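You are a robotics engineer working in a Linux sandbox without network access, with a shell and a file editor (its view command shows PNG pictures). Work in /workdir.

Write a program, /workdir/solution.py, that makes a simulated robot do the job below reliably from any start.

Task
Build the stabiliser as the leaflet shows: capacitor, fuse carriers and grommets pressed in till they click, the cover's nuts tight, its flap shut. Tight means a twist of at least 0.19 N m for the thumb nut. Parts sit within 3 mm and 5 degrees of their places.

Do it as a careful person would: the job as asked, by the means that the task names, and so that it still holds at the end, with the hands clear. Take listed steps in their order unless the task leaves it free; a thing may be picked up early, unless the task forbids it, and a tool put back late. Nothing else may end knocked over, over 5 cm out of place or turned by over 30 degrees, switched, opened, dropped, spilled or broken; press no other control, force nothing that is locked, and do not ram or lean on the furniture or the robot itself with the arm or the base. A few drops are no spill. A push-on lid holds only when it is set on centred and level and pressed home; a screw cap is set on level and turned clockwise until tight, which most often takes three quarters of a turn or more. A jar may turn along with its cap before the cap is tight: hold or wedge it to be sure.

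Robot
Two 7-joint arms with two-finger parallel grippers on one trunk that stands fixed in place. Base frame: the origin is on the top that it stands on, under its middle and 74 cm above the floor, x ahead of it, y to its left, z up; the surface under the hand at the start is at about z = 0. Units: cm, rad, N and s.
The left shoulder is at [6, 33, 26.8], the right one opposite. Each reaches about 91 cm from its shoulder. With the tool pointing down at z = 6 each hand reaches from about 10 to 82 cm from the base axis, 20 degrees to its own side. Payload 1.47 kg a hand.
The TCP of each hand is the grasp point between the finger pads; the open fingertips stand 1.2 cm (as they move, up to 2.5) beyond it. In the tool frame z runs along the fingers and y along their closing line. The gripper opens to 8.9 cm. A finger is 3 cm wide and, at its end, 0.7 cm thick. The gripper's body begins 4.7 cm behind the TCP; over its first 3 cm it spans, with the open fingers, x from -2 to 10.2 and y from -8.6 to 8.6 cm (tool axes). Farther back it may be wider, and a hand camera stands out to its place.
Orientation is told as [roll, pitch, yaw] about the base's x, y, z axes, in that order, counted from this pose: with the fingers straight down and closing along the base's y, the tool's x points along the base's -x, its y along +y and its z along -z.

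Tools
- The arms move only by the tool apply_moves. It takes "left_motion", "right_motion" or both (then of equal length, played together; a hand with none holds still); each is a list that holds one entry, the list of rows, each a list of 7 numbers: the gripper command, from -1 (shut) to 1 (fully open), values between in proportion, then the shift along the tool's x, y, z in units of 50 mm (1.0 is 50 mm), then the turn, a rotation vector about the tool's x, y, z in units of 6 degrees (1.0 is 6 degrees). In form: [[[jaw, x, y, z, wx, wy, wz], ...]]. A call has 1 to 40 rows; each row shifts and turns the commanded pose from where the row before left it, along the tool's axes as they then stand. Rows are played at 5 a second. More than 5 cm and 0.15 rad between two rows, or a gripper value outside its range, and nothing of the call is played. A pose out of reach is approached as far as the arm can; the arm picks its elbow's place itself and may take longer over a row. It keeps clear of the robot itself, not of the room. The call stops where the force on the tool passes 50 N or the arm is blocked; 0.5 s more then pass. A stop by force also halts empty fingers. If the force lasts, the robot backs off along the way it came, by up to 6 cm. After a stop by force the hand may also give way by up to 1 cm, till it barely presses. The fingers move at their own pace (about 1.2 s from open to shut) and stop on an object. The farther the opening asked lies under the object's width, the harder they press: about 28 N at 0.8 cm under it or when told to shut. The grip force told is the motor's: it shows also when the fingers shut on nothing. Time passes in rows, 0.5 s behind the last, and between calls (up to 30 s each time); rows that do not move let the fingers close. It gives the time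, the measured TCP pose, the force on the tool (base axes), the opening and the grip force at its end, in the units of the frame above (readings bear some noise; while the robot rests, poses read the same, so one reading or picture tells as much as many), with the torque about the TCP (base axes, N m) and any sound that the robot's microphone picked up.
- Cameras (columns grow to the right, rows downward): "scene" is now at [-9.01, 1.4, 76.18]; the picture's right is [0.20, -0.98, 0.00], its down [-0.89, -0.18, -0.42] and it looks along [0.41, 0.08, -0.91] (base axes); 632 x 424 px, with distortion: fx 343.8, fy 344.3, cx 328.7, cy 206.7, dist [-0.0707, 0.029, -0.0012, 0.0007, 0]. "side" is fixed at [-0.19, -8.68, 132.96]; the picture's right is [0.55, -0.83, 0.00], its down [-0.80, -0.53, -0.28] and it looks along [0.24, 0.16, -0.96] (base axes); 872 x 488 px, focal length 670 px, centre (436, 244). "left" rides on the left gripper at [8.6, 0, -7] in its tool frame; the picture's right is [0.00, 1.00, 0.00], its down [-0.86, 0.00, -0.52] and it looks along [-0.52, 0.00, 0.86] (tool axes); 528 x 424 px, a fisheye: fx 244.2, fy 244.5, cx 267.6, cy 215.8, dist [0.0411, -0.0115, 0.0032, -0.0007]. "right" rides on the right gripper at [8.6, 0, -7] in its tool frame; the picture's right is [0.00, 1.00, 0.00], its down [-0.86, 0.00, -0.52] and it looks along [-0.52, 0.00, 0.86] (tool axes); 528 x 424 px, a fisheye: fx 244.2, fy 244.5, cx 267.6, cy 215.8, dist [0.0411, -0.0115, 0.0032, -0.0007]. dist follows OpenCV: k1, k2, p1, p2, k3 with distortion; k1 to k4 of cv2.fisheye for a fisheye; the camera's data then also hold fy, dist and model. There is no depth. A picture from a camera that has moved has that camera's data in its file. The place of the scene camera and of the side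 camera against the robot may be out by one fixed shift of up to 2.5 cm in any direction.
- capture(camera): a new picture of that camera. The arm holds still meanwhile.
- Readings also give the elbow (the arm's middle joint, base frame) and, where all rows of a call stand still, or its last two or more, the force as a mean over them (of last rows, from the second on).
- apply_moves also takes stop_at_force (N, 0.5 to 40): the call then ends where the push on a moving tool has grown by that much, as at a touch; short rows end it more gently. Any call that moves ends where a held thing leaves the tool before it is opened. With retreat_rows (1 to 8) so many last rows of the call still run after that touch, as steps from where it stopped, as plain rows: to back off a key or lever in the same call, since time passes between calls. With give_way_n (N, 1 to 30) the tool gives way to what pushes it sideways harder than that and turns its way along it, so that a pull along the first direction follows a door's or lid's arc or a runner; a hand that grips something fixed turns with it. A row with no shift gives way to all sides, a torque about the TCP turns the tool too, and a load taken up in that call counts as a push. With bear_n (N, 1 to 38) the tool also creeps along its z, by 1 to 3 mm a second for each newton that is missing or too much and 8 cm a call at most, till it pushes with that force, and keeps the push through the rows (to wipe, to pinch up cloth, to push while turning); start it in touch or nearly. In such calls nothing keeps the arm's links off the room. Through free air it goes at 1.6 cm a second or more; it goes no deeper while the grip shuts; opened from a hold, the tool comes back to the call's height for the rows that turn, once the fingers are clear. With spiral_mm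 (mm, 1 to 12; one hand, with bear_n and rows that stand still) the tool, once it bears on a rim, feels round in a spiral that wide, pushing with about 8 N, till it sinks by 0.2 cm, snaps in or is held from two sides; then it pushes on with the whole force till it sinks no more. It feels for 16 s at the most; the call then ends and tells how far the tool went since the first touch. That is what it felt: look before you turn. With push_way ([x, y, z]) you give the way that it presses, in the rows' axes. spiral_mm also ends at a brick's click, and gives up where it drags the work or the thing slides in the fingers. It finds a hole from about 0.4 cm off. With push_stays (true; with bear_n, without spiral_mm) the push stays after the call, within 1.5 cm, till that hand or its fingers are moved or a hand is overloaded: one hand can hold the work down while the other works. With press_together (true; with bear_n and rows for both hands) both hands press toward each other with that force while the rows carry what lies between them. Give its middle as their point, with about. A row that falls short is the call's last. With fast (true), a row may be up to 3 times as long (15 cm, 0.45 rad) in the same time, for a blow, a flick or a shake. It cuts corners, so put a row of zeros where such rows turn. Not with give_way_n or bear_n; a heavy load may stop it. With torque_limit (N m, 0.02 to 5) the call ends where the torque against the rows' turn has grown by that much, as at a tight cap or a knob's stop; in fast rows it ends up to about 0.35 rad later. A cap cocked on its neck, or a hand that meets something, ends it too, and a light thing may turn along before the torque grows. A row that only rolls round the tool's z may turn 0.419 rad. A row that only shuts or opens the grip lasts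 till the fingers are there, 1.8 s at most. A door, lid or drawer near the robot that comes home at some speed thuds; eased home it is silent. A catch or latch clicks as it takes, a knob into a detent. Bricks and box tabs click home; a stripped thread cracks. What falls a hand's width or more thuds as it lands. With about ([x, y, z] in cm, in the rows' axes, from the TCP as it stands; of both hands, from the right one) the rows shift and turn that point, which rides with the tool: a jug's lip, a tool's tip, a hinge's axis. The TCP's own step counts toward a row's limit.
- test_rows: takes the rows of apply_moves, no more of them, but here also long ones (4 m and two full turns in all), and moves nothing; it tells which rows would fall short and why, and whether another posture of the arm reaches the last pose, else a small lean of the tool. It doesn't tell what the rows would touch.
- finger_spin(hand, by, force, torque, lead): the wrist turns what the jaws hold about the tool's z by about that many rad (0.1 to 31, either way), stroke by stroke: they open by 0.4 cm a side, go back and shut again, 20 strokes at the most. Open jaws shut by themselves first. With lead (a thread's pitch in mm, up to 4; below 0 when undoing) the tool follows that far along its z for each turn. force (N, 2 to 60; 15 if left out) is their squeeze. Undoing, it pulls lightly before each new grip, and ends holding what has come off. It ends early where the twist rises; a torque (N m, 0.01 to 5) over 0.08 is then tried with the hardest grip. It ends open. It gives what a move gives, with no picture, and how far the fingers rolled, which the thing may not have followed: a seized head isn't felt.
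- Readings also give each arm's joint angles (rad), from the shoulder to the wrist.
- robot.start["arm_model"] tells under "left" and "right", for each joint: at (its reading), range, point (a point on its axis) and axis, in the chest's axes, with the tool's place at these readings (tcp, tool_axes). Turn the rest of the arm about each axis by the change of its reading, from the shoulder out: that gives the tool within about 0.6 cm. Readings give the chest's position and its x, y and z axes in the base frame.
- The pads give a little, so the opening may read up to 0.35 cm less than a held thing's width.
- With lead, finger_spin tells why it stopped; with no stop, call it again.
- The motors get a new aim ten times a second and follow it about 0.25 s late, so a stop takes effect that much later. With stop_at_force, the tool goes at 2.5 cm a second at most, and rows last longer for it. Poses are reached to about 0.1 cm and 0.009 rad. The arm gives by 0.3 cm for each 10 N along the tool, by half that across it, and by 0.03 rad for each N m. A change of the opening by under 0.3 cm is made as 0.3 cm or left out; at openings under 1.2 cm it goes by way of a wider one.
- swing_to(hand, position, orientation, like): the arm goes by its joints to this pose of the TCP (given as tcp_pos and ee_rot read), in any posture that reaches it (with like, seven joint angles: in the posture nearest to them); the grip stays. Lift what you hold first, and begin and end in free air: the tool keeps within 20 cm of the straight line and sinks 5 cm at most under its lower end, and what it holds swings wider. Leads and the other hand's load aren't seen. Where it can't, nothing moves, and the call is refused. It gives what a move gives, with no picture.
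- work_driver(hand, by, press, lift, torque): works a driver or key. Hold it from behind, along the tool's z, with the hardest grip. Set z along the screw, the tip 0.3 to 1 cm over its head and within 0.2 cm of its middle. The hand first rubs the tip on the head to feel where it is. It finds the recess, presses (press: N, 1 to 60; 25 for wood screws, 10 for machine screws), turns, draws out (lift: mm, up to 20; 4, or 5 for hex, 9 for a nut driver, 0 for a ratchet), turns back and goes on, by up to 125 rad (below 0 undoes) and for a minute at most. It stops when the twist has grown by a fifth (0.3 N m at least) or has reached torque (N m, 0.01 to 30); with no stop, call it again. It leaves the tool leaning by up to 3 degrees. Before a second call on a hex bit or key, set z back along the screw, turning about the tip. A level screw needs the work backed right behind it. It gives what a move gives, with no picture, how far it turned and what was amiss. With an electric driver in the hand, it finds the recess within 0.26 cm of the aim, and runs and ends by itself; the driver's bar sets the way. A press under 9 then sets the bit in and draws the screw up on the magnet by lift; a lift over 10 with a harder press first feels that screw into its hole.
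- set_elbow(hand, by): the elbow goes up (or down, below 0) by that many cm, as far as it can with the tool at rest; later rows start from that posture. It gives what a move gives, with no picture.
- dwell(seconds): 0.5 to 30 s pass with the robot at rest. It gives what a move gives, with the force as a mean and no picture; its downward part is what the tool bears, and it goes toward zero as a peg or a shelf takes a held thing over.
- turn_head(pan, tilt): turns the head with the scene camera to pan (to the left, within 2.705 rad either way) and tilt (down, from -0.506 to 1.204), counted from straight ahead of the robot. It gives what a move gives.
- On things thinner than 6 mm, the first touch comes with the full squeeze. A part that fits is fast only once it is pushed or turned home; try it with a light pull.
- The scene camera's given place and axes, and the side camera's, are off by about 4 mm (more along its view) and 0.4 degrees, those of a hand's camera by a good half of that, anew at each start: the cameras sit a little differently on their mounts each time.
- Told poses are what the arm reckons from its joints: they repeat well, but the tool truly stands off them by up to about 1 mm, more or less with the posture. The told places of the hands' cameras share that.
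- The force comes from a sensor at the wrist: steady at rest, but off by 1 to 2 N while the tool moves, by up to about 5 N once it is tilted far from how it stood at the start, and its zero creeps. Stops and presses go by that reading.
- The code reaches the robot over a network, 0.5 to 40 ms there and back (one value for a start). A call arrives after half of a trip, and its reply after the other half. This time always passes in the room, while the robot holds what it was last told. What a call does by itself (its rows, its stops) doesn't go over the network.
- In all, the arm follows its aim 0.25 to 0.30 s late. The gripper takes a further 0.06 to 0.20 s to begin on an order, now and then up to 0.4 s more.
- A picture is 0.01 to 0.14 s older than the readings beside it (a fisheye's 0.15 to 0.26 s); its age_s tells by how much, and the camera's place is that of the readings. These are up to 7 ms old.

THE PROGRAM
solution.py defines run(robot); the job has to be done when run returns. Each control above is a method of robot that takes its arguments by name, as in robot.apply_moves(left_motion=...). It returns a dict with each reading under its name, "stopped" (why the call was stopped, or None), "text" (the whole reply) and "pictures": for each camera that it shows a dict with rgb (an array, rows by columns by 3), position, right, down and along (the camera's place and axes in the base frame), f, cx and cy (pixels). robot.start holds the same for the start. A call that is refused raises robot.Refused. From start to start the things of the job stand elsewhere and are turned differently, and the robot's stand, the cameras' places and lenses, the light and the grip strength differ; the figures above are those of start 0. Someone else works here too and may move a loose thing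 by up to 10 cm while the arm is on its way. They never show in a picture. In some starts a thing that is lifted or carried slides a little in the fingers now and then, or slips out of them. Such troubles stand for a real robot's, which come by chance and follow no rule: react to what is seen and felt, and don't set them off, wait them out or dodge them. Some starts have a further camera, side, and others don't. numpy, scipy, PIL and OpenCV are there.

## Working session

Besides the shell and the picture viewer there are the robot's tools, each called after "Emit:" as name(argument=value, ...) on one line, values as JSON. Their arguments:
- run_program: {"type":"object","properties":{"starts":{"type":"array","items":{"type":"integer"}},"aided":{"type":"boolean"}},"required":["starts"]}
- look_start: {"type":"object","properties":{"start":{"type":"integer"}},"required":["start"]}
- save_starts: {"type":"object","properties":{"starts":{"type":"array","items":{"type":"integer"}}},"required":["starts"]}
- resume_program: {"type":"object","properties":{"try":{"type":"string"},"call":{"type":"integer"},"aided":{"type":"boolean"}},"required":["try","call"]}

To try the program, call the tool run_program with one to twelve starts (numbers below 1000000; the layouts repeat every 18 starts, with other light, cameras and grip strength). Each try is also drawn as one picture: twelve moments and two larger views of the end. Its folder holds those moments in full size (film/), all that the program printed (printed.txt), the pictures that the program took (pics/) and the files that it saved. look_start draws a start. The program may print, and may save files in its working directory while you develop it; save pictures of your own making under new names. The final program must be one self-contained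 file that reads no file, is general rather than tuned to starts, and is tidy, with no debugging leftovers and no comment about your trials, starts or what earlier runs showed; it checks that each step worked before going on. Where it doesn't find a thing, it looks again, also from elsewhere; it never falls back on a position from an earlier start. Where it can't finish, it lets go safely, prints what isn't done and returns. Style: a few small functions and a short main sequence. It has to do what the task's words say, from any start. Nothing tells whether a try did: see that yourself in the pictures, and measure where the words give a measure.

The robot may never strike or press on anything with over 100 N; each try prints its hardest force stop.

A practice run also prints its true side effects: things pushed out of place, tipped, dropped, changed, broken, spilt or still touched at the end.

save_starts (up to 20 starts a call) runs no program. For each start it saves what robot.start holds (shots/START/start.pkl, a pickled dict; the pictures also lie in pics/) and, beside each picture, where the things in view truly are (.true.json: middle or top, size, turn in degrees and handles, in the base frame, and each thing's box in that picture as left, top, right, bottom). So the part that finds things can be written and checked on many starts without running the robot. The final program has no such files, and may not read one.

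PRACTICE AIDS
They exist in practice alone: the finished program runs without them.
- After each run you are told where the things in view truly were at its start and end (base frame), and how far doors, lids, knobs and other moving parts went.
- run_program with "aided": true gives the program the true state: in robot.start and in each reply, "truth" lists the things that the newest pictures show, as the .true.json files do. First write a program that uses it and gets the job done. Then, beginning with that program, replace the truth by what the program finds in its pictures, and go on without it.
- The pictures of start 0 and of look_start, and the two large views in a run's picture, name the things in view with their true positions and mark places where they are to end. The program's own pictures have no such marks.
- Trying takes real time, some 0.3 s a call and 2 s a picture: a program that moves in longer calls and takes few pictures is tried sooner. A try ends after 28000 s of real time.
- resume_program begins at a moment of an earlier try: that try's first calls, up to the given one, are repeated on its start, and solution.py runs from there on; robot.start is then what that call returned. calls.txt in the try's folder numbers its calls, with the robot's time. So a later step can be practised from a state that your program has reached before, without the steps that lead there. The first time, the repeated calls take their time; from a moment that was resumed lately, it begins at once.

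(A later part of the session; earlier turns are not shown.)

```bash
cd /workdir; cat src/b_parts.py src/c_pictures.py src/d_fitting.py
```

```text
# ---------------------------------------------------------------------------- the parts

FUSES, NOTCHES, STUDS = (-2.1, -6.1), (1.4, 6.02), (-9.57, 9.57)
THREAD, PITCH = 0.6, 0.1
WALLS = [((-10.7, 10.7), (4.8, 5)), ((-10.7, -10.5), (-5, 5)), ((10.5, 10.7), (-5, 5)),
         ((-10.7, 0.56), (-5, -4.8)), ((2.24, 5.18), (-5, -4.8)), ((6.86, 10.7), (-5, -4.8))]
CASE = Solid(box("blue", span(0, 10.7), span(0, 5), (0, 0.8)), box("blue", (0, 7), (-5, -4.8), (0, 3.6)),
             *[box("rim blue", x, y, (0, 6.6)) for x, y in WALLS],
             box("shade", FUSES, span(0, 2.5), (0.3, 0.85)), *[box("white shade", span(x, 1.2), span(0, 2.5), (0.3, 3.4)) for x in FUSES],
             *[box("shade", span(x, 0.175), span(y, 0.556), (3.4, 3.41)) for x in FUSES for y in (-1.4, 1.4)],
             *[box("blue", span(x, 0.9), span(0, 0.9), (0, 6.57)) for x in STUDS],
             *[disc("any", x, 0, 0.25, (6.57, 8.2)) for x in STUDS],
             box("any", span(2.3, 2.25), span(2.3, 1.1), (0.3, 4.95)), box("any", (0.8, 3.8), (0.1, 4.5), (1, 4.2)),
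             disc("any", 6.8, 1.4, 1.65, (0.3, 2.27)))
OPEN_FLAP = [box("any", span(-4, 3.75), y, z) for y, z in (((3.1, 4.2), (0.8, 3)), ((3.9, 5), (3, 5.2)), ((4.6, 5.8), (5.2, 7.3)))]
COVER = Solid(*[box("white shade", x, span(0, 5.2), (0.65, 0.8)) for x in ((-0.1, 10.95), (-10.95, -7.9))],
              *[box("white shade", (-7.9, -0.1), (3.32 * side, 5.2 * side), (0.65, 0.8)) for side in (-1, 1)],
              *[box("any", span(0, 10.95), (5.05 * side, 5.2 * side), (0, 0.65)) for side in (-1, 1)],
              *[box("any", (10.8 * side, 10.95 * side), span(0, 5.2), (0, 0.65)) for side in (-1, 1)],
              box("black soot", span(0.8, 0.55), span(0, 3), (3, 4.2)),
              *[box("any", span(0.8, 0.4), span(y, 0.4), (0.8, 3)) for y in (-2.5, 2.5)],
              *OPEN_FLAP, box("any", span(-4, 0.7), (5, 6.6), (4.8, 6.3)),
              *[disc("any", x, 0, 0.7, (0.8, 1.2)) for x in STUDS],
              *[box("shade", span(5 + 2.39 * column, 1), span(0.757 * row, 0.13), (0.8, 0.81))
                for column in (-1, 0, 1) for row in np.arange(-4.5, 5)])
CAPACITOR = Solid(disc("navy teal", 0, 0, 1.37, (0.05, 4.45)), *[disc("steel shade", 0, 0, 1.33, z) for z in ((0, 0.05), (4.45, 4.5))])
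CARRIER = Solid(box("brown umber", span(0, 0.97), span(0, 2.27), (1.13, 3.47)),
                *[box("brass olive", span(0, 0.1), span(y, 0.5), (0, 1.13)) for y in (-1.4, 1.4)])
GROMMET = Solid(*[box("black soot", span(0, 1.2), (0.2 * side, 0.63 * side), (0, 2.4)) for side in (-1, 1)],
                box("soot", span(0, 0.82), span(0, 0.2), (0.38, 2.38)), box("black soot", span(0, 0.82), span(0, 0.2), (2.38, 2.4)))
NUT = Solid(disc("brass olive", 0, 0, 1.24, (0.4, 1.4)), disc("brass olive", 0, 0, 0.65, (0, 0.4)), disc("shade", 0, 0, 0.33, (-0.01, 1.41)))


def grips(width, *ways, frame=np.eye(4)):
    """Ways to hold a part, as its width and the tool's pose on it. Each way names the tool's lean and where the fingertips are."""
    return [(width, frame @ shift(x, 0, z) @ turn("y", lean) @ DOWN @ turn("z", roll) @ shift(z=-fingertip(width)))
            for lean, x, z in ways for roll in (0, 180)]


class Kind:
    """A kind of thing: its shape, its telling colours with their heights, and how it may lie and be held.

    Its turns leave it as it is. Its entry is how far it stays above its seat if it misses, how much deeper it surely
    goes if not, and the force to feel that with."""

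    def __init__(self, name, solid, signs, lying=(), turns=around(1), holds=(), stands=(0,), lean=45, entry=None):
        self.name, self.solid, self.signs, self.turns, self.holds = name, solid, signs, turns, holds
        self.lean, self.entry, self.size = lean, entry, norm(solid.corners[0] - solid.centre)
        self.rough = Solid(*[piece for piece, half in zip(solid.pieces, np.sort(solid.half)) if half[1] * half[2] > 0.004 * self.size ** 2])
        self.strokes = [shape.edges(0.1 * self.size ** 0.6) for shape in (solid, self.rough)]
        self.rests, self.stands = self.on_table([("y", 0), *lying]), self.on_table([("y", angle) for angle in stands])

    def on_table(self, ways):
        centred = np.array([turn(*way) for way in ways]) @ shift(*-self.solid.centre)
        return shift(z=-place(centred, self.solid.corners)[..., 2].min(1)) @ centred

    def fit_cost(self, grip):
        return 0 if -grip[2, 2] > np.cos(np.radians(self.lean + 1)) else np.inf

    def joined(self, part, seat):
        """This kind with a part in it."""
        pieces = [(colour if part is cover else "any", low + origin(seat), high + origin(seat), is_round)
                  for colour, low, high, is_round in part.solid.pieces]
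        signs, holds = ([("white", 6.8)], [(width, seat @ grip) for width, grip in part.holds]) if part is cover else (self.signs, self.holds)
        return Kind(self.name, Solid(*self.solid.pieces, *pieces), signs, holds=holds)


class Thing:
    def __init__(self, kind, pose, raised=False):
        self.kind, self.pose, self.raised = kind, pose, raised

    @property
    def centre(self):
        return place(self.pose, [self.kind.solid.centre])[0]


ACROSS = turn("z", 90)
case = Kind("case", CASE, [("blue", 3)], holds=[hold for x, y in ((2, 4.9), (-4, 4.9), (-2, -4.9))
                                               for hold in grips(0.2, (0, 0, 4.8), (25, 0, 5), (-25, 0, 5), frame=shift(x, y))])
cover = Kind("cover", COVER, [("white", 1.5)], entry=(1.55, 1.1, 4),
             holds=grips(1.08, (0, 0, 2.6), (20, -0.3, 2.5), (-20, 0.3, 2.5), (-33, 0.5, 2.6), (-45, 0.7, 2.7), frame=shift(0.8) @ ACROSS))
capacitor = Kind("capacitor", CAPACITOR, [("steel", 4.5), ("navy", 2.2)], [("y", 90)], chain(around(24), [shift(), shift(z=4.5) @ DOWN]),
                 grips(2.76, (0, 0, 2.8), (20, -0.2, 2.8), (45, 0, 2.6)), entry=(1.47, 0.7, 5))
carrier = Kind("fuse carrier", CARRIER, [("brown", 1.6)], [("y", 90), ("y", 180), ("x", 90)], around(2),
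               grips(4.6, (0, 0, 1.5), (20, 0, 1.9), (35, 0.4, 2.1), (45, 0.3, 2.35), (57, 0.1, 2.3), (70, -0.2, 2.3), (90, -0.7, 2.3),
                     (110, -0.2, 2.3), (123, 0.1, 2.3), (130, 0.25, 2.15), (180, 0, 3.1))
               + grips(2, (0, 0, 1.5), (45, 0.3, 2.3), (135, 0.3, 2.25), frame=ACROSS)
               + grips(3.47, (0, 0, -0.7), (45, 0.3, 0.3), frame=shift(z=1.735) @ turn("y", 90) @ ACROSS), [90], entry=(1.1, 0.3, 8))
grommet = Kind("grommet", GROMMET, [("black", 1.4)], [("x", 90)], around(2),
               grips(1.27, (0, 0, 0.7), (20, -0.1, 0.9), (33, -0.1, 1.1), (45, 0.1, 1.3))
               + grips(2.4, (0, 0, 0.7), (25, 0, 0.9), (45, 0.6, 1.3), frame=ACROSS), lean=33, entry=(3.3, 1.3, 5))
nut = Kind("thumb nut", NUT, [("brass", 1.1)], [("y", 90), ("y", 180)], around(12),
           grips(2.48, (0, 0, 0.3), (15, -0.3, 0.65), (30, -0.6, 1), (45, -0.6, 1.3), (85, -0.6, 1.7), (120, -0.8, -0.05)),
           [0, 25, 100], lean=0, entry=(1.27, 0.4, 3))
# ---------------------------------------------------------------------------- pictures

class View:
    """A picture with its camera. Colours are told as logarithms, against the green of the table, and with how burnt out they are."""

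    def __init__(self, picture, tool=None, opening=0.0, mount=np.eye(4)):
        self.told = shift(*picture["position"])
        axes = np.transpose([picture["right"], picture["down"], picture["along"]])
        self.told[:3, :3] = Rotation.from_matrix(axes).as_matrix()
        self.pose, self.tool = self.told @ mount, tool
        self.focus = np.array([picture["f"], picture.get("fy", picture["f"])])
        self.centre = np.array([picture["cx"], picture["cy"]])
        self.bend, self.fisheye = picture.get("dist", np.zeros(5)), picture.get("model") == "fisheye"
        self.rgb = np.asarray(picture["rgb"], np.float32)
        self.size = np.array(self.rgb.shape[1::-1])
        smooth = np.log(cv2.GaussianBlur(self.rgb, (0, 0), 0.8) + 8)
        self.clear = np.ones(self.rgb.shape[:2], bool)
        if tool is not None:
            column, row = np.meshgrid(*map(np.arange, self.size)) - self.centre[:, None, None]
            self.clear = (np.hypot(column, row) <= 265) & (row <= 138)
            self.blank(Solid(*gripper(opening).pieces[:8]), tool, [0.15, 0.03, 0.1])
        self.table = self.table_colour(smooth[self.clear][::7])
        self.colour = np.float32(np.dstack([(smooth - self.table) @ TONES.T, np.clip(2 * smooth.mean(2) - 10.1, 0, 1)]))
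        self.usual, self.depth = density(self.colour, "table") * (1 - self.colour[..., 3]), np.full(self.clear.shape, 1e4, np.float32)
        self.green = (abs(self.colour[..., 1]) < 0.06) & (abs(self.colour[..., 2]) < 0.08) & self.clear & (abs(self.colour[..., 0] + 0.1) < 0.7)

    def blank(self, solid, pose, margin=0.2):
        """Leaves out the pixels that a shape hides."""
        mask = self.clear.astype(np.uint8)
        for middle, half in zip(solid.middle, solid.half):
            outline = self.project(place(pose, middle + (half + margin) * CUBE))
            cv2.fillConvexPoly(mask, cv2.convexHull(outline.round().astype(np.int32)), 0)
        self.clear = mask > 0

    def expect(self, thing):
        """Takes a known thing, in place of the table, as the background against which others show. Returns the view."""
        rays, towards = self.rays(np.indices(self.size).T), thing.centre - origin(self.pose)
        near = norm(np.cross(rays, towards), axis=-1) < thing.kind.size
        (self.depth[near],), (paint,) = thing.kind.solid.cast(thing.pose[None], origin(self.pose), rays[near])
        names = np.full(near.shape, "", object)
        names[near] = np.where(paint < 0, "", thing.kind.solid.paints[paint])
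        for name in set(names[near]) - {""}:
            alike = (name, "black", "soot") if name in ("any", "shade") else (name,)
            self.usual[names == name] = np.max([density(self.colour[names == name], key) for key in alike], 0)
        return self

    def table_colour(self, pixels):
        tone = pixels @ TONES.T
        green = np.array([4.4, 0.16, 0.05])
        for width in (0.09, 0.06, 0.05, 0.05):
            pick = norm((tone - green)[:, 1:] * [1.7, 1], axis=1) < width
            green = np.median(tone[pick], 0) if pick.sum() > 100 else green
        return inv(TONES) @ green

    def project(self, points):
        """Pixels of points; what lies behind the camera goes far outside the picture."""
        local = (points - origin(self.pose)) @ self.pose[:3, :3]
        off_axis = np.hypot(local[..., 0], local[..., 1]) + 1e-9
        angle = np.arctan2(off_axis, local[..., 2])
        k, r = self.bend, angle if self.fisheye else np.tan(np.minimum(angle, 1.5))
        s = r * r
        r = r * (1 + s * (k[0] + s * (k[1] + s * (k[2] + s * k[3]))) if self.fisheye else 1 + s * (k[0] + s * k[1]))
        return local[..., :2] * (np.where(angle < 1.2, r, 9) / off_axis)[..., None] * self.focus + self.centre

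    def rays(self, pixels):
        """Directions of a hand camera's pixels."""
        flat = (pixels - self.centre) / self.focus
        angle = r = norm(flat, axis=-1, keepdims=True) + 1e-9
        for _ in range(6):
            angle = r / np.polyval([*self.bend[::-1], 1], angle * angle)
        return np.concatenate([flat / r * np.sin(angle), np.cos(angle)], -1) @ self.pose[:3, :3].T

    def read(self, image, pixels):
        """The image's values at the nearest pixels, zero outside it."""
        inside = ((pixels >= 0) & (pixels < self.size - 1)).all(-1)
        index = np.where(inside[..., None], pixels + 0.5, 0).astype(int)
        values = image[index[..., 1], index[..., 0]]
        values[~inside] = 0
        return values


TONES = np.array([[1 / 3, 1 / 3, 1 / 3], [-0.5, 1, -0.5], [0.5, 0, -0.5]], np.float32)
GREY = np.array([-0.14, 0], np.float32)
# Brightness, greenness and warmth; their spreads; and the brightness at which glare has washed the colour out.
COLOURS = {"table": (-0.2, 0, 0, 0.55, 0.035, 0.04, 9), "white": (0.85, -0.137, -0.005, 0.25, 0.025, 0.025, 9),
           "blue": (-0.3, -0.105, -0.115, 0.5, 0.03, 0.03, 9), "rim": (0.7, -0.11, -0.09, 0.45, 0.04, 0.06, 9),
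           "steel": (0.7, -0.14, -0.025, 0.35, 0.025, 0.035, 9), "grey": (0, -0.1, 0, 0.45, 0.05, 0.04, 9),
           "black": (-0.55, -0.15, -0.022, 0.3, 0.028, 0.025, 9), "soot": (-1.2, -0.1, -0.01, 0.38, 0.05, 0.03, 9),
           "navy": (-0.2, -0.2, -0.32, 0.45, 0.06, 0.09, 0.9), "teal": (-0.45, -0.12, -0.17, 0.35, 0.05, 0.11, 9),
           "brown": (-0.15, -0.25, 0.28, 0.45, 0.035, 0.055, 0.6), "umber": (-0.8, -0.12, 0.19, 0.35, 0.07, 0.1, 9),
           "brass": (0.15, 0.245, 0.6, 0.65, 0.065, 0.1, 9), "olive": (-0.55, 0.13, 0.3, 0.35, 0.11, 0.2, 9),
           "shade": (-0.9, 0, 0.2, 0.7, 0.2, 0.35, 9), "any": (0, -0.12, 0, 1, 0.08, 0.25, 9)}


def likeness(colours, name):
    """From 0 to 1, how much the colours are like the named one. The brighter they are, the more it may be washed out."""
    mean, spread, glare = np.split(np.float32(COLOURS[name]), [3, 6])
    offset, wash = (colours[..., :3] - mean) / spread, np.insert(GREY - mean[1:], 0, 0) / spread
    most = np.clip(colours[..., :1] + 1 - glare, colours[..., 3:] * (name != "table"), 1)
    offset -= wash * np.clip((offset * wash).sum(-1, keepdims=True) / (wash @ wash), 0, most)
    return (1 + (offset ** 2).sum(-1) / 12) ** -4


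def density(colours, name):
    return likeness(colours, name) / np.float32(np.prod(COLOURS[name][3:6]))


def evidence(colours, usual, name):
    """From -1 to 1, how much the colours speak for the named one and against the usual background and the clutter on it."""
    doubt = 0.05 if name in ("white", "blue", "steel", "black", "navy", "brown", "brass") else 0.3
    return np.log(doubt + np.minimum(density(colours, name) / (usual + 12), 15)) / 3
# ---------------------------------------------------------------------------- fitting shapes to pictures

def about(pose, point, steps):
    """The pose, shifted and turned about one of its points by steps in the room's axes."""
    pivot = shift(*np.moveaxis(place(pose, [point])[..., 0, :], -1, 0))
    return pivot @ nudge(steps) @ inv(pivot) @ pose


def judge(kind, views, spot, count=26):
    """A function that scores poses near a spot by the colours, and tells how much of what it might score that is."""
    samples, limit = [], 0
    for view in views:
        steps = np.linspace(-1, 1, count) * (1.1 * kind.size + 0.7) * view.focus[0] / norm(spot - origin(view.pose))
        pixels = view.project(spot) + np.reshape(np.meshgrid(steps, steps), (2, -1)).T
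        pixels = pixels[view.read(view.clear, pixels)]
        colours, usual, behind = (view.read(image, pixels) for image in (view.colour, view.usual, view.depth))
        table = {name: evidence(colours, usual, name) for name in set(kind.rough.paints)}
        gains = np.array([table[name] for name in kind.rough.paints[:-1]] + [0 * usual])
        samples.append((origin(view.pose), view.rays(pixels), behind, gains))
        limit += np.max([table[name] for name, _ in kind.signs if name in table], 0, initial=0).sum()

    def verdict(poses):
        total, area = 0, 0
        for eye, rays, behind, gains in samples:
            depth, paint = kind.rough.cast(poses, eye, rays)
            paint[depth > behind + 0.4] = -1
            total, area = total + gains[paint, np.arange(len(rays))].sum(1), area + (paint >= 0).sum(1)
        return total / (np.maximum(area, limit) + 10), total
    return verdict


def shows(views, thing):
    """How well a thing explains the colours at its place."""
    return judge(thing.kind, views, thing.centre)(thing.pose[None])[0][0]


def settle(kind, poses, ground):
    """The poses, lifted out of the table, or else set down on a thing."""
    if ground is None:
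        return shift(z=-np.minimum(place(poses, kind.solid.corners)[..., 2].min(1), 0)) @ poses
    balls = kind.rough.balls(0.4)
    return shift(z=ground.kind.solid.support(place(inv(ground.pose) @ poses, balls[:, :3]), balls[:, 3])) @ poses


def match(kind, views, spot, heights=(0,), ground=None):
    """For each way that a thing may lie near a spot, the best first: its score, how well it explains the colours, and its pose.

    Given heights above the table to start from, or something that it has fallen on, the thing may also lie raised and tilted."""
    verdict, random = judge(kind, views, spot), np.random.default_rng(0)
    tilt = 0.3 if ground else 0.07 * any(heights)
    spread = np.array([0.6, 0.6, 0.5 * any(heights), tilt, tilt, min(0.3, 1.2 / kind.size)])
    best = []
    for rest in kind.rests:
        poses = settle(kind, chain(shift(*spot[:2], np.array(heights)), around(18), rest), ground)
        score = verdict(poses)[1]
        for scale in np.repeat([1, 0.6, 0.35, 0.2, 0.1], 2 if tilt else 1):
            keep = np.argsort(-score)[:int(3 + 6 * scale)]
            fresh = about(poses[random.choice(keep, 50)], kind.solid.centre, random.normal(size=(50, 6)) * spread * scale)
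            fresh[:len(keep)] = about(poses[keep], kind.solid.middle[0], [0, 0, 0, 0, 0, np.pi])
            fresh = settle(kind, fresh, ground)
            poses, score = np.vstack([poses[keep], fresh]), np.r_[score[keep], verdict(fresh)[1]]
        best.append(poses[score.argmax()])
    quality, score = verdict(np.array(best))
    return [(score[k], quality[k], best[k]) for k in np.argsort(-score)]


def trace(kind, pose, view, reach):
    """Points on the shape's visible edges, the ways across them, and the pixels at which the picture has them."""
    starts, ends = kind.strokes[reach > 2]
    points = (starts + ends) / 2
    pixels, along = view.project(place(pose, points)), view.project(place(pose, ends)) - view.project(place(pose, starts))
    across = along[:, ::-1] * [1, -1] / (norm(along, axis=1, keepdims=True) + 1e-9)
    depths, paints = kind.solid.cast(pose[None], origin(view.pose), view.rays(pixels + np.multiply.outer([-0.5, 0.5], across)))
    sides = kind.solid.paints[paints]
    vague = np.isin(sides, ("shade", "blue"))
    keep = ((sides[0] != sides[1]) & (sides != "any").all(0) & ~vague.all(0) & (depths.max(0) > norm(place(pose, points) - origin(view.pose), axis=1) - 0.3)
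            & view.read(view.clear, pixels + np.multiply.outer([-2, 2], across)).all(0) & (norm(along, axis=1) > 0.6))
    points, pixels, across, sides, vague = points[keep], pixels[keep], across[keep], sides[:, keep], vague[:, keep]
    if not len(points):
        return points, across, pixels
    offsets = np.arange(-reach - 1.5, reach + 1.6, 0.5)
    line = (pixels[:, None] + offsets[:, None] * across[:, None]).astype(np.float32)
    rgb, colours = (cv2.remap(image, line, None, cv2.INTER_CUBIC) for image in (view.rgb, view.colour))
    left, right = alike = np.full((2,) + line.shape[:2], 0.3)
    for name in set(sides[~vague]):
        alike[sides == name] = likeness(colours, name)[np.nonzero(sides == name)[1]] + 0.003
    lean = np.log(left / right)
    slope = norm(rgb[:, 4:] - rgb[:, :-4], axis=-1)
    before, at, after = slope[:, :-2], slope[:, 1:-1], slope[:, 2:]
    merit = at * (at >= before) * (at > after) * np.clip(lean[:, 1:-5] - lean[:, 5:-1], 0, 1) * np.sqrt(left[:, :-6] * right[:, 6:])
    peak = offsets[3:-3] + 0.25 * (after - before) / np.maximum(2 * at - before - after, 1e-6)
    offset = np.where(merit.max(1) > 0.3, peak[np.arange(len(peak)), merit.argmax(1)], 99)
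    return points, across, pixels + offset[:, None] * across


def refine(kind, pose, views, freedom, frame=None, mount=np.zeros(6), reaches=(6, 3, 2, 2)):
    """Pulls a pose on to the edges in the pictures, as far as its freedom in that frame lets it.

    Returns the pose, the share of its edges that were met, and a correction of the camera's mount within the given freedom."""
    frame = shift(*place(pose, [kind.solid.centre])[0]) if frame is None else frame
    scale, state = np.r_[freedom, mount], np.zeros(12)

    def seen(view, states):
        return view.pose @ inv(nudge(states[..., 6:] * mount)) @ inv(view.pose) @ frame @ nudge(states[..., :6] * freedom) @ inv(frame) @ pose

    for reach in reaches:
        traces = [trace(kind, seen(view, state), view, reach) for view in views]
        weight = np.concatenate([np.full(len(points), 150 / (len(points) + 30)) for points, _, _ in traces])
        for tolerance in (0.8 * reach, 0.5 * reach + 0.5, 0.3 * reach + 0.9):
            states = state + 0.01 * np.eye(13, 12, -1)
            misfit = np.hstack([((view.project(place(seen(view, states), points)) - target) * across).sum(-1)
                                for view, (points, across, target) in zip(views, traces)])
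            slopes = (misfit[1:] - misfit[0]) / 0.01
            pull = slopes * weight / (1 + (misfit[0] / tolerance) ** 2) ** 2
            state = state - np.linalg.solve(pull @ slopes.T + np.eye(12), pull @ misfit[0] + state)
    step = state * scale
    return frame @ nudge(step[:6]) @ inv(frame) @ pose, (abs(misfit[0]) < 1).sum() / (len(weight) + 5), nudge(step[6:])


def spots(kind, views, count):
    """The likeliest places for a thing, well inside the map: where a top view of it fits the maps of its telling colours, above all the last.

    A view counts for less where it shows no table round about, as something may stand in its way."""
    steps = np.arange(-int(kind.size / CELL) - 3, int(kind.size / CELL) + 4) * CELL
    rays = np.stack(np.meshgrid(steps, steps, [-200], indexing="ij"), -1).reshape(-1, 3)
    tops = kind.rough.paints[kind.rough.cast(chain(around(24), kind.rests), [0, 0, 200], rays)[1]].reshape(-1, len(steps), len(steps))
    fits = []
    for colour, height in kind.signs:
        points, shown, seen = FLOOR + [0, 0, height], 0, 0.3
        for view in views:
            pixels = view.project(points)
            distance = norm(points - origin(view.pose), axis=-1)
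            weight = view.read(view.clear, pixels) * (view.read(view.depth, pixels) > distance) * (30 / distance) ** 3
            weight *= 0.1 + ndimage.uniform_filter(view.read(view.green, pixels) * 1.0, len(steps) + 6) ** 2
            shown, seen = shown + weight * likeness(view.read(view.colour, pixels), colour), seen + weight
        fits.append(np.max([cv2.filter2D(shown / seen, -1, mask / mask.sum() - ~mask / (~mask).sum(), borderType=cv2.BORDER_CONSTANT)
                            for mask in tops == colour if mask.any()], 0).clip(0))
    fit = np.sqrt(fits[-1] * (0.75 * fits[0] + 0.25 * fits[-1]))
    peaks = (fit == ndimage.maximum_filter(fit, len(steps) // 4 + 2)) & (fit > 0.07) & (FLOOR[..., 1] < FLOOR[0, -1, 1] - 24)
    return FLOOR[peaks][np.argsort(-fit[peaks])[:count]] + [0, 0, kind.solid.centre[2]]


def strays(kind, view, count=3):
    """The places on the view's background thing that show most of a part's colours."""
    gains = np.max([evidence(view.colour, view.usual, name) for name, _ in kind.signs], 0) * view.clear * (view.depth < 1e3)
    blobs = ndimage.gaussian_filter(gains.clip(0), 8)
    peaks = np.argwhere((blobs == ndimage.maximum_filter(blobs, 31)) & (blobs > 0.1) & (view.depth < 1e3))
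    peaks = peaks[np.argsort(-blobs[tuple(peaks.T)])[:count]]
    return origin(view.pose) + view.rays(peaks[:, ::-1]) * (ndimage.minimum_filter(view.depth, 9)[tuple(peaks.T)][:, None] - 1.5)


def best_views(kind, views, spot, count=3):
    """The views that show most of what lies at a spot, and of the table around it."""
    inner, outer = spot + np.multiply.outer([0.6 * kind.size, kind.size + 1], around(12)[:, :3, 0])
    merit = np.array([view.read(view.clear, view.project(inner)).mean() * (0.3 + view.read(view.green, view.project(outer)).mean())
                      / norm(spot - origin(view.pose)) for view in views]) ** 2
    return [views[k] for k in np.argsort(-merit)[:count] if merit[k] >= 0.2 * merit.max()]
```

```bash
cd /workdir; cat tools/inject.py | sed -n 1,200p; cat tools/late_solution.py
```

```text
import sys; sys.path[:0]=['/workdir','/workdir/dev']
import debug, inject
def run(robot): debug.run(robot, before=lambda r: inject.late_faults(r, dict(capacitor=.6, carrier=.45, grommet=.45, cover=.7, nut=.75)))
```

```bash
cd /workdir; grep -n "DROP\|LEANT\|stopped (" runs/037_start4000/log.txt | cut -c1-330 | head -40; echo; grep -n "put_on" -A32 runs/037_start4002/log.txt | cut -c1-230 | head -70
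```

```text
786:#537 swing r t=1000.2 p=[-3.12, -40.2, 35.33] F=[0.5, -0.1, 0.0] w=2.27 dq=0.58 q=[-1.98 -0.91 -0.28  2.33 -0.07  2.1  -2.22]  STOP stopped (right hand): the force on the tool passed its limit at 50 N ( ['the right wrist leant on something, up to 48 N', 'stopped (right hand): the force on the tool passed its limit at 50 N (t
1056:#737 swing r t=1311.9 p=[-3.67, -41.03, 44.97] F=[1.3, -0.2, -0.2] w=2.27 dq=0.72 q=[-1.91 -1.11  0.16  2.22 -0.39  2.03  0.5 ]  STOP stopped (right hand): the force on the tool passed its limit at 73 N ( ['stopped (right hand): the force on the tool passed its limit at 73 N (the readings are from after the stop); the comma
1248:#874 swing r t=1594.8 p=[-5.02, -38.82, 33.62] F=[0.6, 0.4, -0.3] w=2.27 dq=0.60 q=[-1.71 -0.94 -0.52  2.33 -0.16  2.13 -1.67]  STOP stopped (right hand): the force on the tool passed its limit at 50 N ( ['the right wrist leant on something, up to 22 N', 'stopped (right hand): the force on the tool passed its limit at 50 N 

662:== STEP put_on cover call 459 cpu 137
663-  match [0.2s] cover n=3 c=[  4.68 -38.5    3.65] up=[0. 0. 1.] q=0.28 s=[175]
664-  match [0.2s] cover n=3 c=[ 18.32 -48.28   3.65] up=[0. 0. 1.] q=0.45 s=[158]
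665-  match [0.2s] cover n=3 c=[  3.3  -36.38   3.65] up=[0. 0. 1.] q=0.36 s=[149]
666-  match [0.1s] cover n=3 c=[  0.26 -31.77   3.65] up=[0. 0. 1.] q=0.29 s=[167]
667-  match [0.1s] cover n=3 c=[ 4.36 37.88  3.65] up=[0. 0. 1.] q=0.26 s=[149]
668-  match [0.2s] cover n=3 c=[ 2.48 37.71  3.65] up=[0. 0. 1.] q=0.25 s=[126]
669-#460 swing l t=890.9 p=[22.34, -41.26, 18.73] F=[-0.8, -0.3, 0.3] w=2.28 dq=0.04 q=[ 1.23  0.81  0.04  1.14  0.54  0.84 -1.14]   
670-#461 dwell r t=892.0 p=[26.01, -41.24, 49.99] F=[0.6, -0.3, -0.2] w=5.59  {'seconds': 0.5}  
671-#462 capture left (752s)
672-  match [0.0s] cover n=1 c=[ 18.1  -48.14   3.65] up=[0. 0. 1.] q=0.62 s=[66]
673-  match [0.0s] cover n=1 c=[ 18.18 -48.34   3.65] up=[0. 0. 1.] q=0.65 s=[67]
674-  match [0.0s] cover n=1 c=[ 26.91 -46.79   3.65] up=[0. 0. 1.] q=0.39 s=[44]
675-  match [0.1s] cover n=1 c=[ 26.42 -46.82   3.65] up=[0. 0. 1.] q=0.55 s=[56]
676-#463 swing l t=896.0 p=[45.89, 10.01, 41.02] F=[-0.8, -0.1, 0.2] w=2.28 dq=0.07 q=[ 0.41 -0.03  0.03  1.55  0.17  1.62 -2.  ]   
677-#464 swing l t=897.3 p=[33.92, 32.97, 50.0] F=[-0.5, 0.2, -0.1] w=2.28 dq=0.03 q=[ 0.03 -0.49 -0.02  1.69 -0.    1.93 -2.35]   
678-#465 swing r t=900.8 p=[19.6, -49.07, 20.56] F=[0.7, -0.2, 0.0] w=5.59 dq=0.02 q=[-0.84 -0.98 -0.02  2.84 -0.02  1.29 -0.33]   
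679-#466 dwell r t=901.8 p=[19.61, -49.07, 20.57] F=[0.3, 0.1, -0.1] w=5.59  {'seconds': 0.5}  
680-#467 capture right (759s)
681-  match [0.1s] cover n=2 c=[ 18.35 -48.18   3.65] up=[0. 0. 1.] q=0.63 s=[138]
682-  match [0.2s] cover n=2 c=[ 18.24 -48.11   4.21] up=[ 0.04 -0.    1.  ] q=0.64 s=[142] raised
683-  refine [0.1s] cover c=[ 18.2  -48.35   3.9 ] yaw=-24.1 up=[0.03 0.01 1.  ] share=0.92 moved=[-0.04 -0.25 -0.31] [0.9 0.3 0.1] truth [18.0, -49.0, 2.4] yaw -114.0 tilt 1
684-  choose [3.7s] 4.9 right w1.08 lean33 cam-0.5 [17.16  8.66  0.41]; 4.9 right w1.08 lean20 cam-0.3 [17.16  8.66  0.41]; 5.1 right w1.08 lean45 cam-0.7 [17.16  8.66  0.41]; 5.2 right w1.08 lean20 cam0.3 [17.7  8.   0. ]
685-#468 swing r t=908.3 p=[18.21, -50.04, 11.93] F=[-0.4, -0.5, -0.1] w=5.59 dq=0.04 q=[-1.36 -0.37  0.02  2.77  0.4   1.24  0.42]   
686-#469 apply r t=909.5 p=[18.24, -50.01, 11.92] F=[0.0, -0.4, 0.1] w=5.59    
687-#470 dwell r t=910.5 p=[18.24, -50.01, 11.92] F=[-0.2, -0.4, 0.0] w=5.59  {'seconds': 0.5}  
688-#471 capture right (772s)
689-  refine [0.2s] cover c=[ 18.22 -48.3    3.96] yaw=-24.3 up=[ 0.03 -0.    1.  ] share=0.91 moved=[0.02 0.06 0.05] [-0.6  0.4 -0.1] truth [18.0, -49.0, 2.4] yaw -114.0 tilt 1
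690-#472 apply r t=913.2 p=[18.34, -50.1, 9.99] F=[-0.6, -0.3, 0.0] w=2.07    
691-#473 apply r t=915.9 p=[18.23, -50.05, 5.09] F=[-0.2, -0.3, 0.1] w=2.07  {'stop_at_force': 8}  
692-#474 apply r t=917.5 p=[18.23, -50.05, 5.09] F=[-0.1, -0.4, 0.4] w=1.08    
693-#475 apply r t=919.4 p=[18.16, -49.99, 12.17] F=[0.1, -0.6, -2.7] w=1.08    
694-#476 swing r t=923.6 p=[35.57, -20.94, 16.61] F=[0.7, -0.7, -3.7] w=1.08 dq=0.06 q=[-0.01  0.03  0.21  2.21  0.25  1.47  0.36]   
--
737:  TROUBLE Trouble the part slipped (injected) < ['fe', 'offer', 'put_on']
738-#505 apply l t=986.6 p=[25.66, -16.59, 16.05] F=[-0.8, 0.0, 0.1] w=2.55    
739-#506 swing l t=988.5 p=[23.53, 7.77, 24.27] F=[-0.8, 0.2, -0.2] w=2.55 dq=0.01 q=[ 1.28 -0.54 -0.03  2.52 -0.43  1.27  1.93]   
740-#507 dwell r t=989.5 p=[25.96, -41.29, 50.03] F=[0.5, -0.2, -0.2] w=2.16  {'seconds': 0.5}  
741-#508 capture left (847s)
742-#509 swing l t=991.7 p=[38.36, 32.74, 24.25] F=[-0.8, 0.4, -0.2] w=2.55 dq=0.03 q=[ 0.27 -0.63 -0.02  2.62 -0.45  1.09  1.5 ]   
743-#510 dwell r t=992.7 p=[25.96, -41.28, 50.03] F=[0.7, -0.6, -0.4] w=2.16  {'seconds': 0.5}  
744-#511 capture left (850s)
745-#512 swing l t=998.2 p=[24.32, 33.08, 24.22] F=[-1.0, -0.1, -0.1] w=2.55 dq=0.03 q=[-0.4  -0.81  0.03  2.65  0.27  1.63 -2.5 ]   
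746-#513 dwell r t=999.2 p=[25.96, -41.28, 50.03] F=[0.7, -0.4, -0.2] w=2.16  {'seconds': 0.5}  
747-#514 capture left (855s)
748-#515 swing l t=1001.7 p=[16.27, 10.38, 24.25] F=[-0.9, 0.1, 0.1] w=2.55 dq=0.01 q=[ 0.82 -0.58  0.03  2.52  0.31  1.49 -2.38]   
749-#516 dwell r t=1002.7 p=[25.96, -41.29, 50.03] F=[0.7, -0.4, -0.3] w=2.16  {'seconds': 0.5}  
750-#517 capture left (858s)
751-#518 swing l t=1004.8 p=[47.17, 11.04, 24.25] F=[-1.0, -0.2, 0.2] w=2.55 dq=0.05 q=[ 0.45  0.18 -0.12  1.77  0.32  1.47 -2.37]   
752-#519 dwell r t=1005.8 p=[25.96, -41.28, 50.03] F=[0.6, -0.6, -0.3] w=2.16  {'seconds': 0.5}  
753-#520 capture left (862s)
754-#521 swing l t=1007.7 p=[33.99, 32.99, 50.02] F=[-1.3, 0.1, -0.1] w=2.55 dq=0.04 q=[ 0.04 -0.48 -0.02  1.68 -0.01  1.93 -2.34]   
755-#522 swing r t=1010.0 p=[25.16, -9.29, 24.09] F=[0.5, -0.3, 0.8] w=2.16 dq=0.06 q=[ 1.   -0.41  0.13  2.4  -0.29  1.38  2.24]   
756-#523 dwell r t=1011.0 p=[25.21, -9.32, 24.13] F=[0.8, -0.5, 0.8] w=2.16  {'seconds': 0.5}  
757-#524 capture right (867s)
758-#525 swing r t=1013.3 p=[41.62, -15.87, 24.1] F=[0.6, 0.0, 0.8] w=2.16 dq=0.02 q=[ 0.77 -0.23 -0.1   2.27 -0.46  1.2   1.91]   
759-#526 dwell r t=1014.3 p=[41.6, -15.85, 24.1] F=[0.3, -0.5, 0.7] w=2.16  {'seconds': 0.5}  
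760-#527 capture right (870s)
761-#528 swing r t=1015.9 p=[54.22, -24.07, 37.24] F=[0.4, -0.6, 1.0] w=2.16 dq=0.05 q=[ 0.62 -0.18 -0.17  1.97 -0.69  1.2   1.78]   
762-#529 swing r t=1017.5 p=[52.47, -47.29, 24.15] F=[0.9, -0.7, -0.4] w=2.16 dq=0.01 q=[-0.11  0.3  -0.08  1.61 -0.23  1.55  2.48]   
763-#530 dwell r t=1018.5 p=[52.46, -47.18, 24.12] F=[0.7, -0.4, -0.3] w=2.16  {'seconds': 0.5}  
764-#531 capture right (875s)
765-#532 swing r t=1020.4 p=[32.07, -44.33, 24.14] F=[1.1, -0.5, -0.7] w=2.16 dq=0.02 q=[-0.17 -0.41 -0.02  2.39 -0.27  1.47  2.5 ]   
766-#533 dwell r t=1021.4 p=[32.08, -44.33, 24.13] F=[1.2, -0.5, -0.9] w=2.16  {'seconds': 0.5}  
767-#534 capture right (879s)
768-#535 swing r t=1028.3 p=[15.99, -16.9, 24.12] F=[1.0, -0.3, -1.0] w=2.16 dq=0.02 q=[ 0.69 -0.78 -0.01  2.63  0.25  1.6  -2.48]   
769-#536 dwell r t=1029.3 p=[16.0, -16.9, 24.12] F=[0.9, -0.4, -1.1] w=2.16  {'seconds': 0.5}  
--
826:  TROUBLE Trouble no cover is to be seen < ['find', 'fetch', 'put_on']
827-#562 swing l t=1091.3 p=[32.52, 12.79, 24.25] F=[-1.1, 0.1, 0.2] w=2.55 dq=0.03 q=[ 1.16 -0.22 -0.6   2.17  0.1   1.49 -2.57]   
```

```bash
cd /workdir; cat dev/inject.py; grep -h "LEANT\|leant\|passed its limit" runs/037_start400*/log.txt | cut -c1-260; ls runs/037_start4000 | head -30; ls runs | tail -20
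```

```text
"""dev only: drops parts on purpose and offsets goals, to exercise the recovery"""
import numpy as np,os
def arm_faults(robot,rate=.6,kinds=None,offset=.15,seed=None,most=1):
    import prog as P
    start=int(os.getcwd().split('start')[-1]); rnd=np.random.default_rng(start if seed is None else seed+start); done={}
    offer,feel,attempt=P.offer,P.feel,P.attempt; step=[0]
    def att(*a): step[0]+=1; return attempt(*a)
    def off(arm,seat):
        kind=arm.held.kind; r=rate.get(kind.name.split()[-1],0) if isinstance(rate,dict) else rate
        if done.setdefault(step[0],0)<most:
            done[step[0]]+=1
            if rnd.random()<r:
                goal=(arm.room.unit.pose@seat)[:3,3]+[0,0,arm.pose[2,3]+3]-[0,0,(arm.room.unit.pose@seat)[2,3]]; here=arm.pose[:3,3]; u=rnd.choice([0,.3,.5,.7,.85,1])
                way=goal-here; way[2]=0; T=P.shift(*(u*way+[0,0,(max(15,here[2]+2)-here[2])*min(2*u,1)]))@arm.pose
                T=(P.shift(*T[:3,3])@P.around(8)@P.shift(*-T[:3,3])@T) if u else T[None]
                j,c=arm.postures(T); P.first_of(zip(c,[arm]*8,T,j))
                print(f'  INJECT drop {kind.name} u={u} at {arm.pose[:3,3]}')
                w=arm.width; arm.held=None; arm.line(P.shift(*(way/np.linalg.norm(way)*6*(0<u<1)))@arm.pose,w+1.5,pace=rnd.uniform(1.5,3),pause=3)
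                raise P.Trouble('the part slipped out of the fingers (injected)')
        return offer(arm,seat)
    def fe(arm,goal):
        d=np.r_[rnd.uniform(-offset,offset,2),0]; print('  INJECT offset',d@arm.room.unit.pose[:3,:3]); return feel(arm,P.shift(*d)@goal)
    P.offer,P.attempt=off,att
    if offset: P.feel=fe

def late_faults(robot,rate=.6):
    """lets a part go right over its seat, or pretends that a nut has slid in the fingers"""
    import prog as P
    start=int(os.getcwd().split('start')[-1]); rnd=np.random.default_rng(start); done=set(); feel,attempt=P.feel,P.attempt; step=[0]
    def att(*a): step[0]+=1; return attempt(*a)
    def fe(arm,goal):
        kind=arm.held.kind; r=rate.get(kind.name.split()[-1],0) if isinstance(rate,dict) else rate
        if step[0] in done or done.add(step[0]) or rnd.random()>r: return feel(arm,goal)
        how=rnd.choice(['drop','drop','up','sag']) if kind is P.nut else rnd.choice(['drop','drop','drop','pressed'])
        h=rnd.uniform(.05,1.0); print(f'  INJECT drop {kind.name} u={how}{h:.1f}')
        if how=='sag': return feel(arm,P.shift(z=-.4)@goal)
        if how=='up':
            r=feel(arm,goal); arm.grip(arm.width+1); arm.line(P.shift(z=-.7)@arm.pose,pace=.1,stop_at_force=3); arm.grip(0); return r
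        if how=='pressed': feel(arm,goal); h>.5 and kind is not P.cover and P.press_down(arm,goal[2,3],27)
        else: arm.line(P.shift(z=kind.entry[0]+h)@goal,pace=.4,pause=3,stop_at_force=6)
        arm.held=None; arm.grip(arm.width+1.5)
        raise P.Trouble('the part slipped (injected)')
    P.feel,P.attempt=fe,att
#537 swing r t=1000.2 p=[-3.12, -40.2, 35.33] F=[0.5, -0.1, 0.0] w=2.27 dq=0.58 q=[-1.98 -0.91 -0.28  2.33 -0.07  2.1  -2.22]  STOP stopped (right hand): the force on the tool passed its limit at 50 N ( ['the right wrist leant on something, up to 48 N', 'stopp
#538 swing r t=1001.3 p=[-5.54, -38.37, 31.4] F=[0.6, 0.1, 0.3] w=2.27 dq=0.08 q=[-2.08 -0.92 -0.57  2.41 -0.04  2.01 -2.36]   ['the right wrist leant on something, up to 16 N']
#737 swing r t=1311.9 p=[-3.67, -41.03, 44.97] F=[1.3, -0.2, -0.2] w=2.27 dq=0.72 q=[-1.91 -1.11  0.16  2.22 -0.39  2.03  0.5 ]  STOP stopped (right hand): the force on the tool passed its limit at 73 N ( ['stopped (right hand): the force on the tool passed it
#874 swing r t=1594.8 p=[-5.02, -38.82, 33.62] F=[0.6, 0.4, -0.3] w=2.27 dq=0.60 q=[-1.71 -0.94 -0.52  2.33 -0.16  2.13 -1.67]  STOP stopped (right hand): the force on the tool passed its limit at 50 N ( ['the right wrist leant on something, up to 22 N', 'stop
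#459 swing r t=871.4 p=[-1.73, -28.78, 33.14] F=[0.8, -1.6, -0.9] w=2.52 dq=0.13 q=[ 2.66 -1.34 -0.13  2.55  0.04  1.97  0.54]  STOP stopped (right hand): the arm was blocked (upper arm on something outs ['the right upper arm leant on something, up to 35 N', '
#742 swing r t=1389.1 p=[0.27, -25.89, 37.99] F=[-0.1, -1.1, -0.7] w=2.52 dq=0.23 q=[ 2.6  -1.2  -0.15  2.35 -0.04  2.06  0.48]  STOP stopped (right hand): the arm was blocked; the commanded pose is now t ['the right upper arm leant on something, up to 41 N', 
#1017 swing r t=1890.1 p=[-7.96, -39.38, 27.62] F=[-2.1, -0.6, 0.2] w=1.63 dq=0.74 q=[-1.76 -0.83 -0.44  2.49 -0.34  1.96 -2.22]  STOP stopped (right hand): the arm was blocked; the commanded pose is now t ['the right wrist leant on something, up to 49 N', 'st
#1051 swing r t=2039.9 p=[-4.55, -35.98, 25.86] F=[-3.1, 0.5, 0.9] w=1.63 dq=0.80 q=[-1.76 -0.85 -0.42  2.6  -0.32  2.06 -2.72]  STOP stopped (right hand): the arm was blocked; the commanded pose is now t ['the right wrist leant on something, up to 59 N', 'sto
#1052 swing r t=2041.0 p=[-5.86, -38.33, 18.53] F=[-2.4, -0.4, 0.3] w=1.63 dq=0.06 q=[-1.92 -0.81 -0.67  2.71 -0.28  1.72 -2.76]   ['the right wrist leant on something, up to 23 N']
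#819 apply l t=1650.4 p=[25.84, -10.42, 5.48] F=[-0.6, 1.1, 1.2] w=4.6  {'stop_at_force': np.float64(27.0)} STOP stopped in row 9 (left hand): the force on the tool passed its limit a 
#828 apply l t=1671.9 p=[26.08, -8.25, 7.93] F=[0.8, 0.6, 2.0] w=0.7  {'stop_at_force': np.float64(16.8)} STOP stopped in row 13 (left hand): the force on the tool passed its limit  
#832 apply l t=1685.0 p=[26.32, -8.52, 7.91] F=[-0.2, 1.0, 2.7] w=0.7  {'stop_at_force': np.float64(36.0)} STOP stopped in row 12 (left hand): the force on the tool passed its limit  
#844 apply l t=1716.8 p=[26.52, -8.83, 7.9] F=[-0.3, 1.4, 3.1] w=0.7  {'stop_at_force': np.float64(36.0)} STOP stopped in row 13 (left hand): the force on the tool passed its limit  
calls.txt
film
film.png
log.pkl
log.txt
noway10_554.pkl
noway11_605.pkl
noway12_620.pkl
noway1_513.pkl
noway2_519.pkl
noway3_531.pkl
noway4_531.pkl
noway5_538.pkl
noway6_538.pkl
noway7_551.pkl
noway8_551.pkl
noway9_554.pkl
pics
printed.txt
prog_used.py
solution.py
035_start3015
035_start3016
035_start3017
036_start3000
036_start3001
036_start3003
036_start3005
036_start3007
036_start3008
036_start3009
036_start3011
036_start3015
037_start4000
037_start4001
037_start4002
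037_start4003
037_start4004
037_start4005
037_start4006
037_start4007
```

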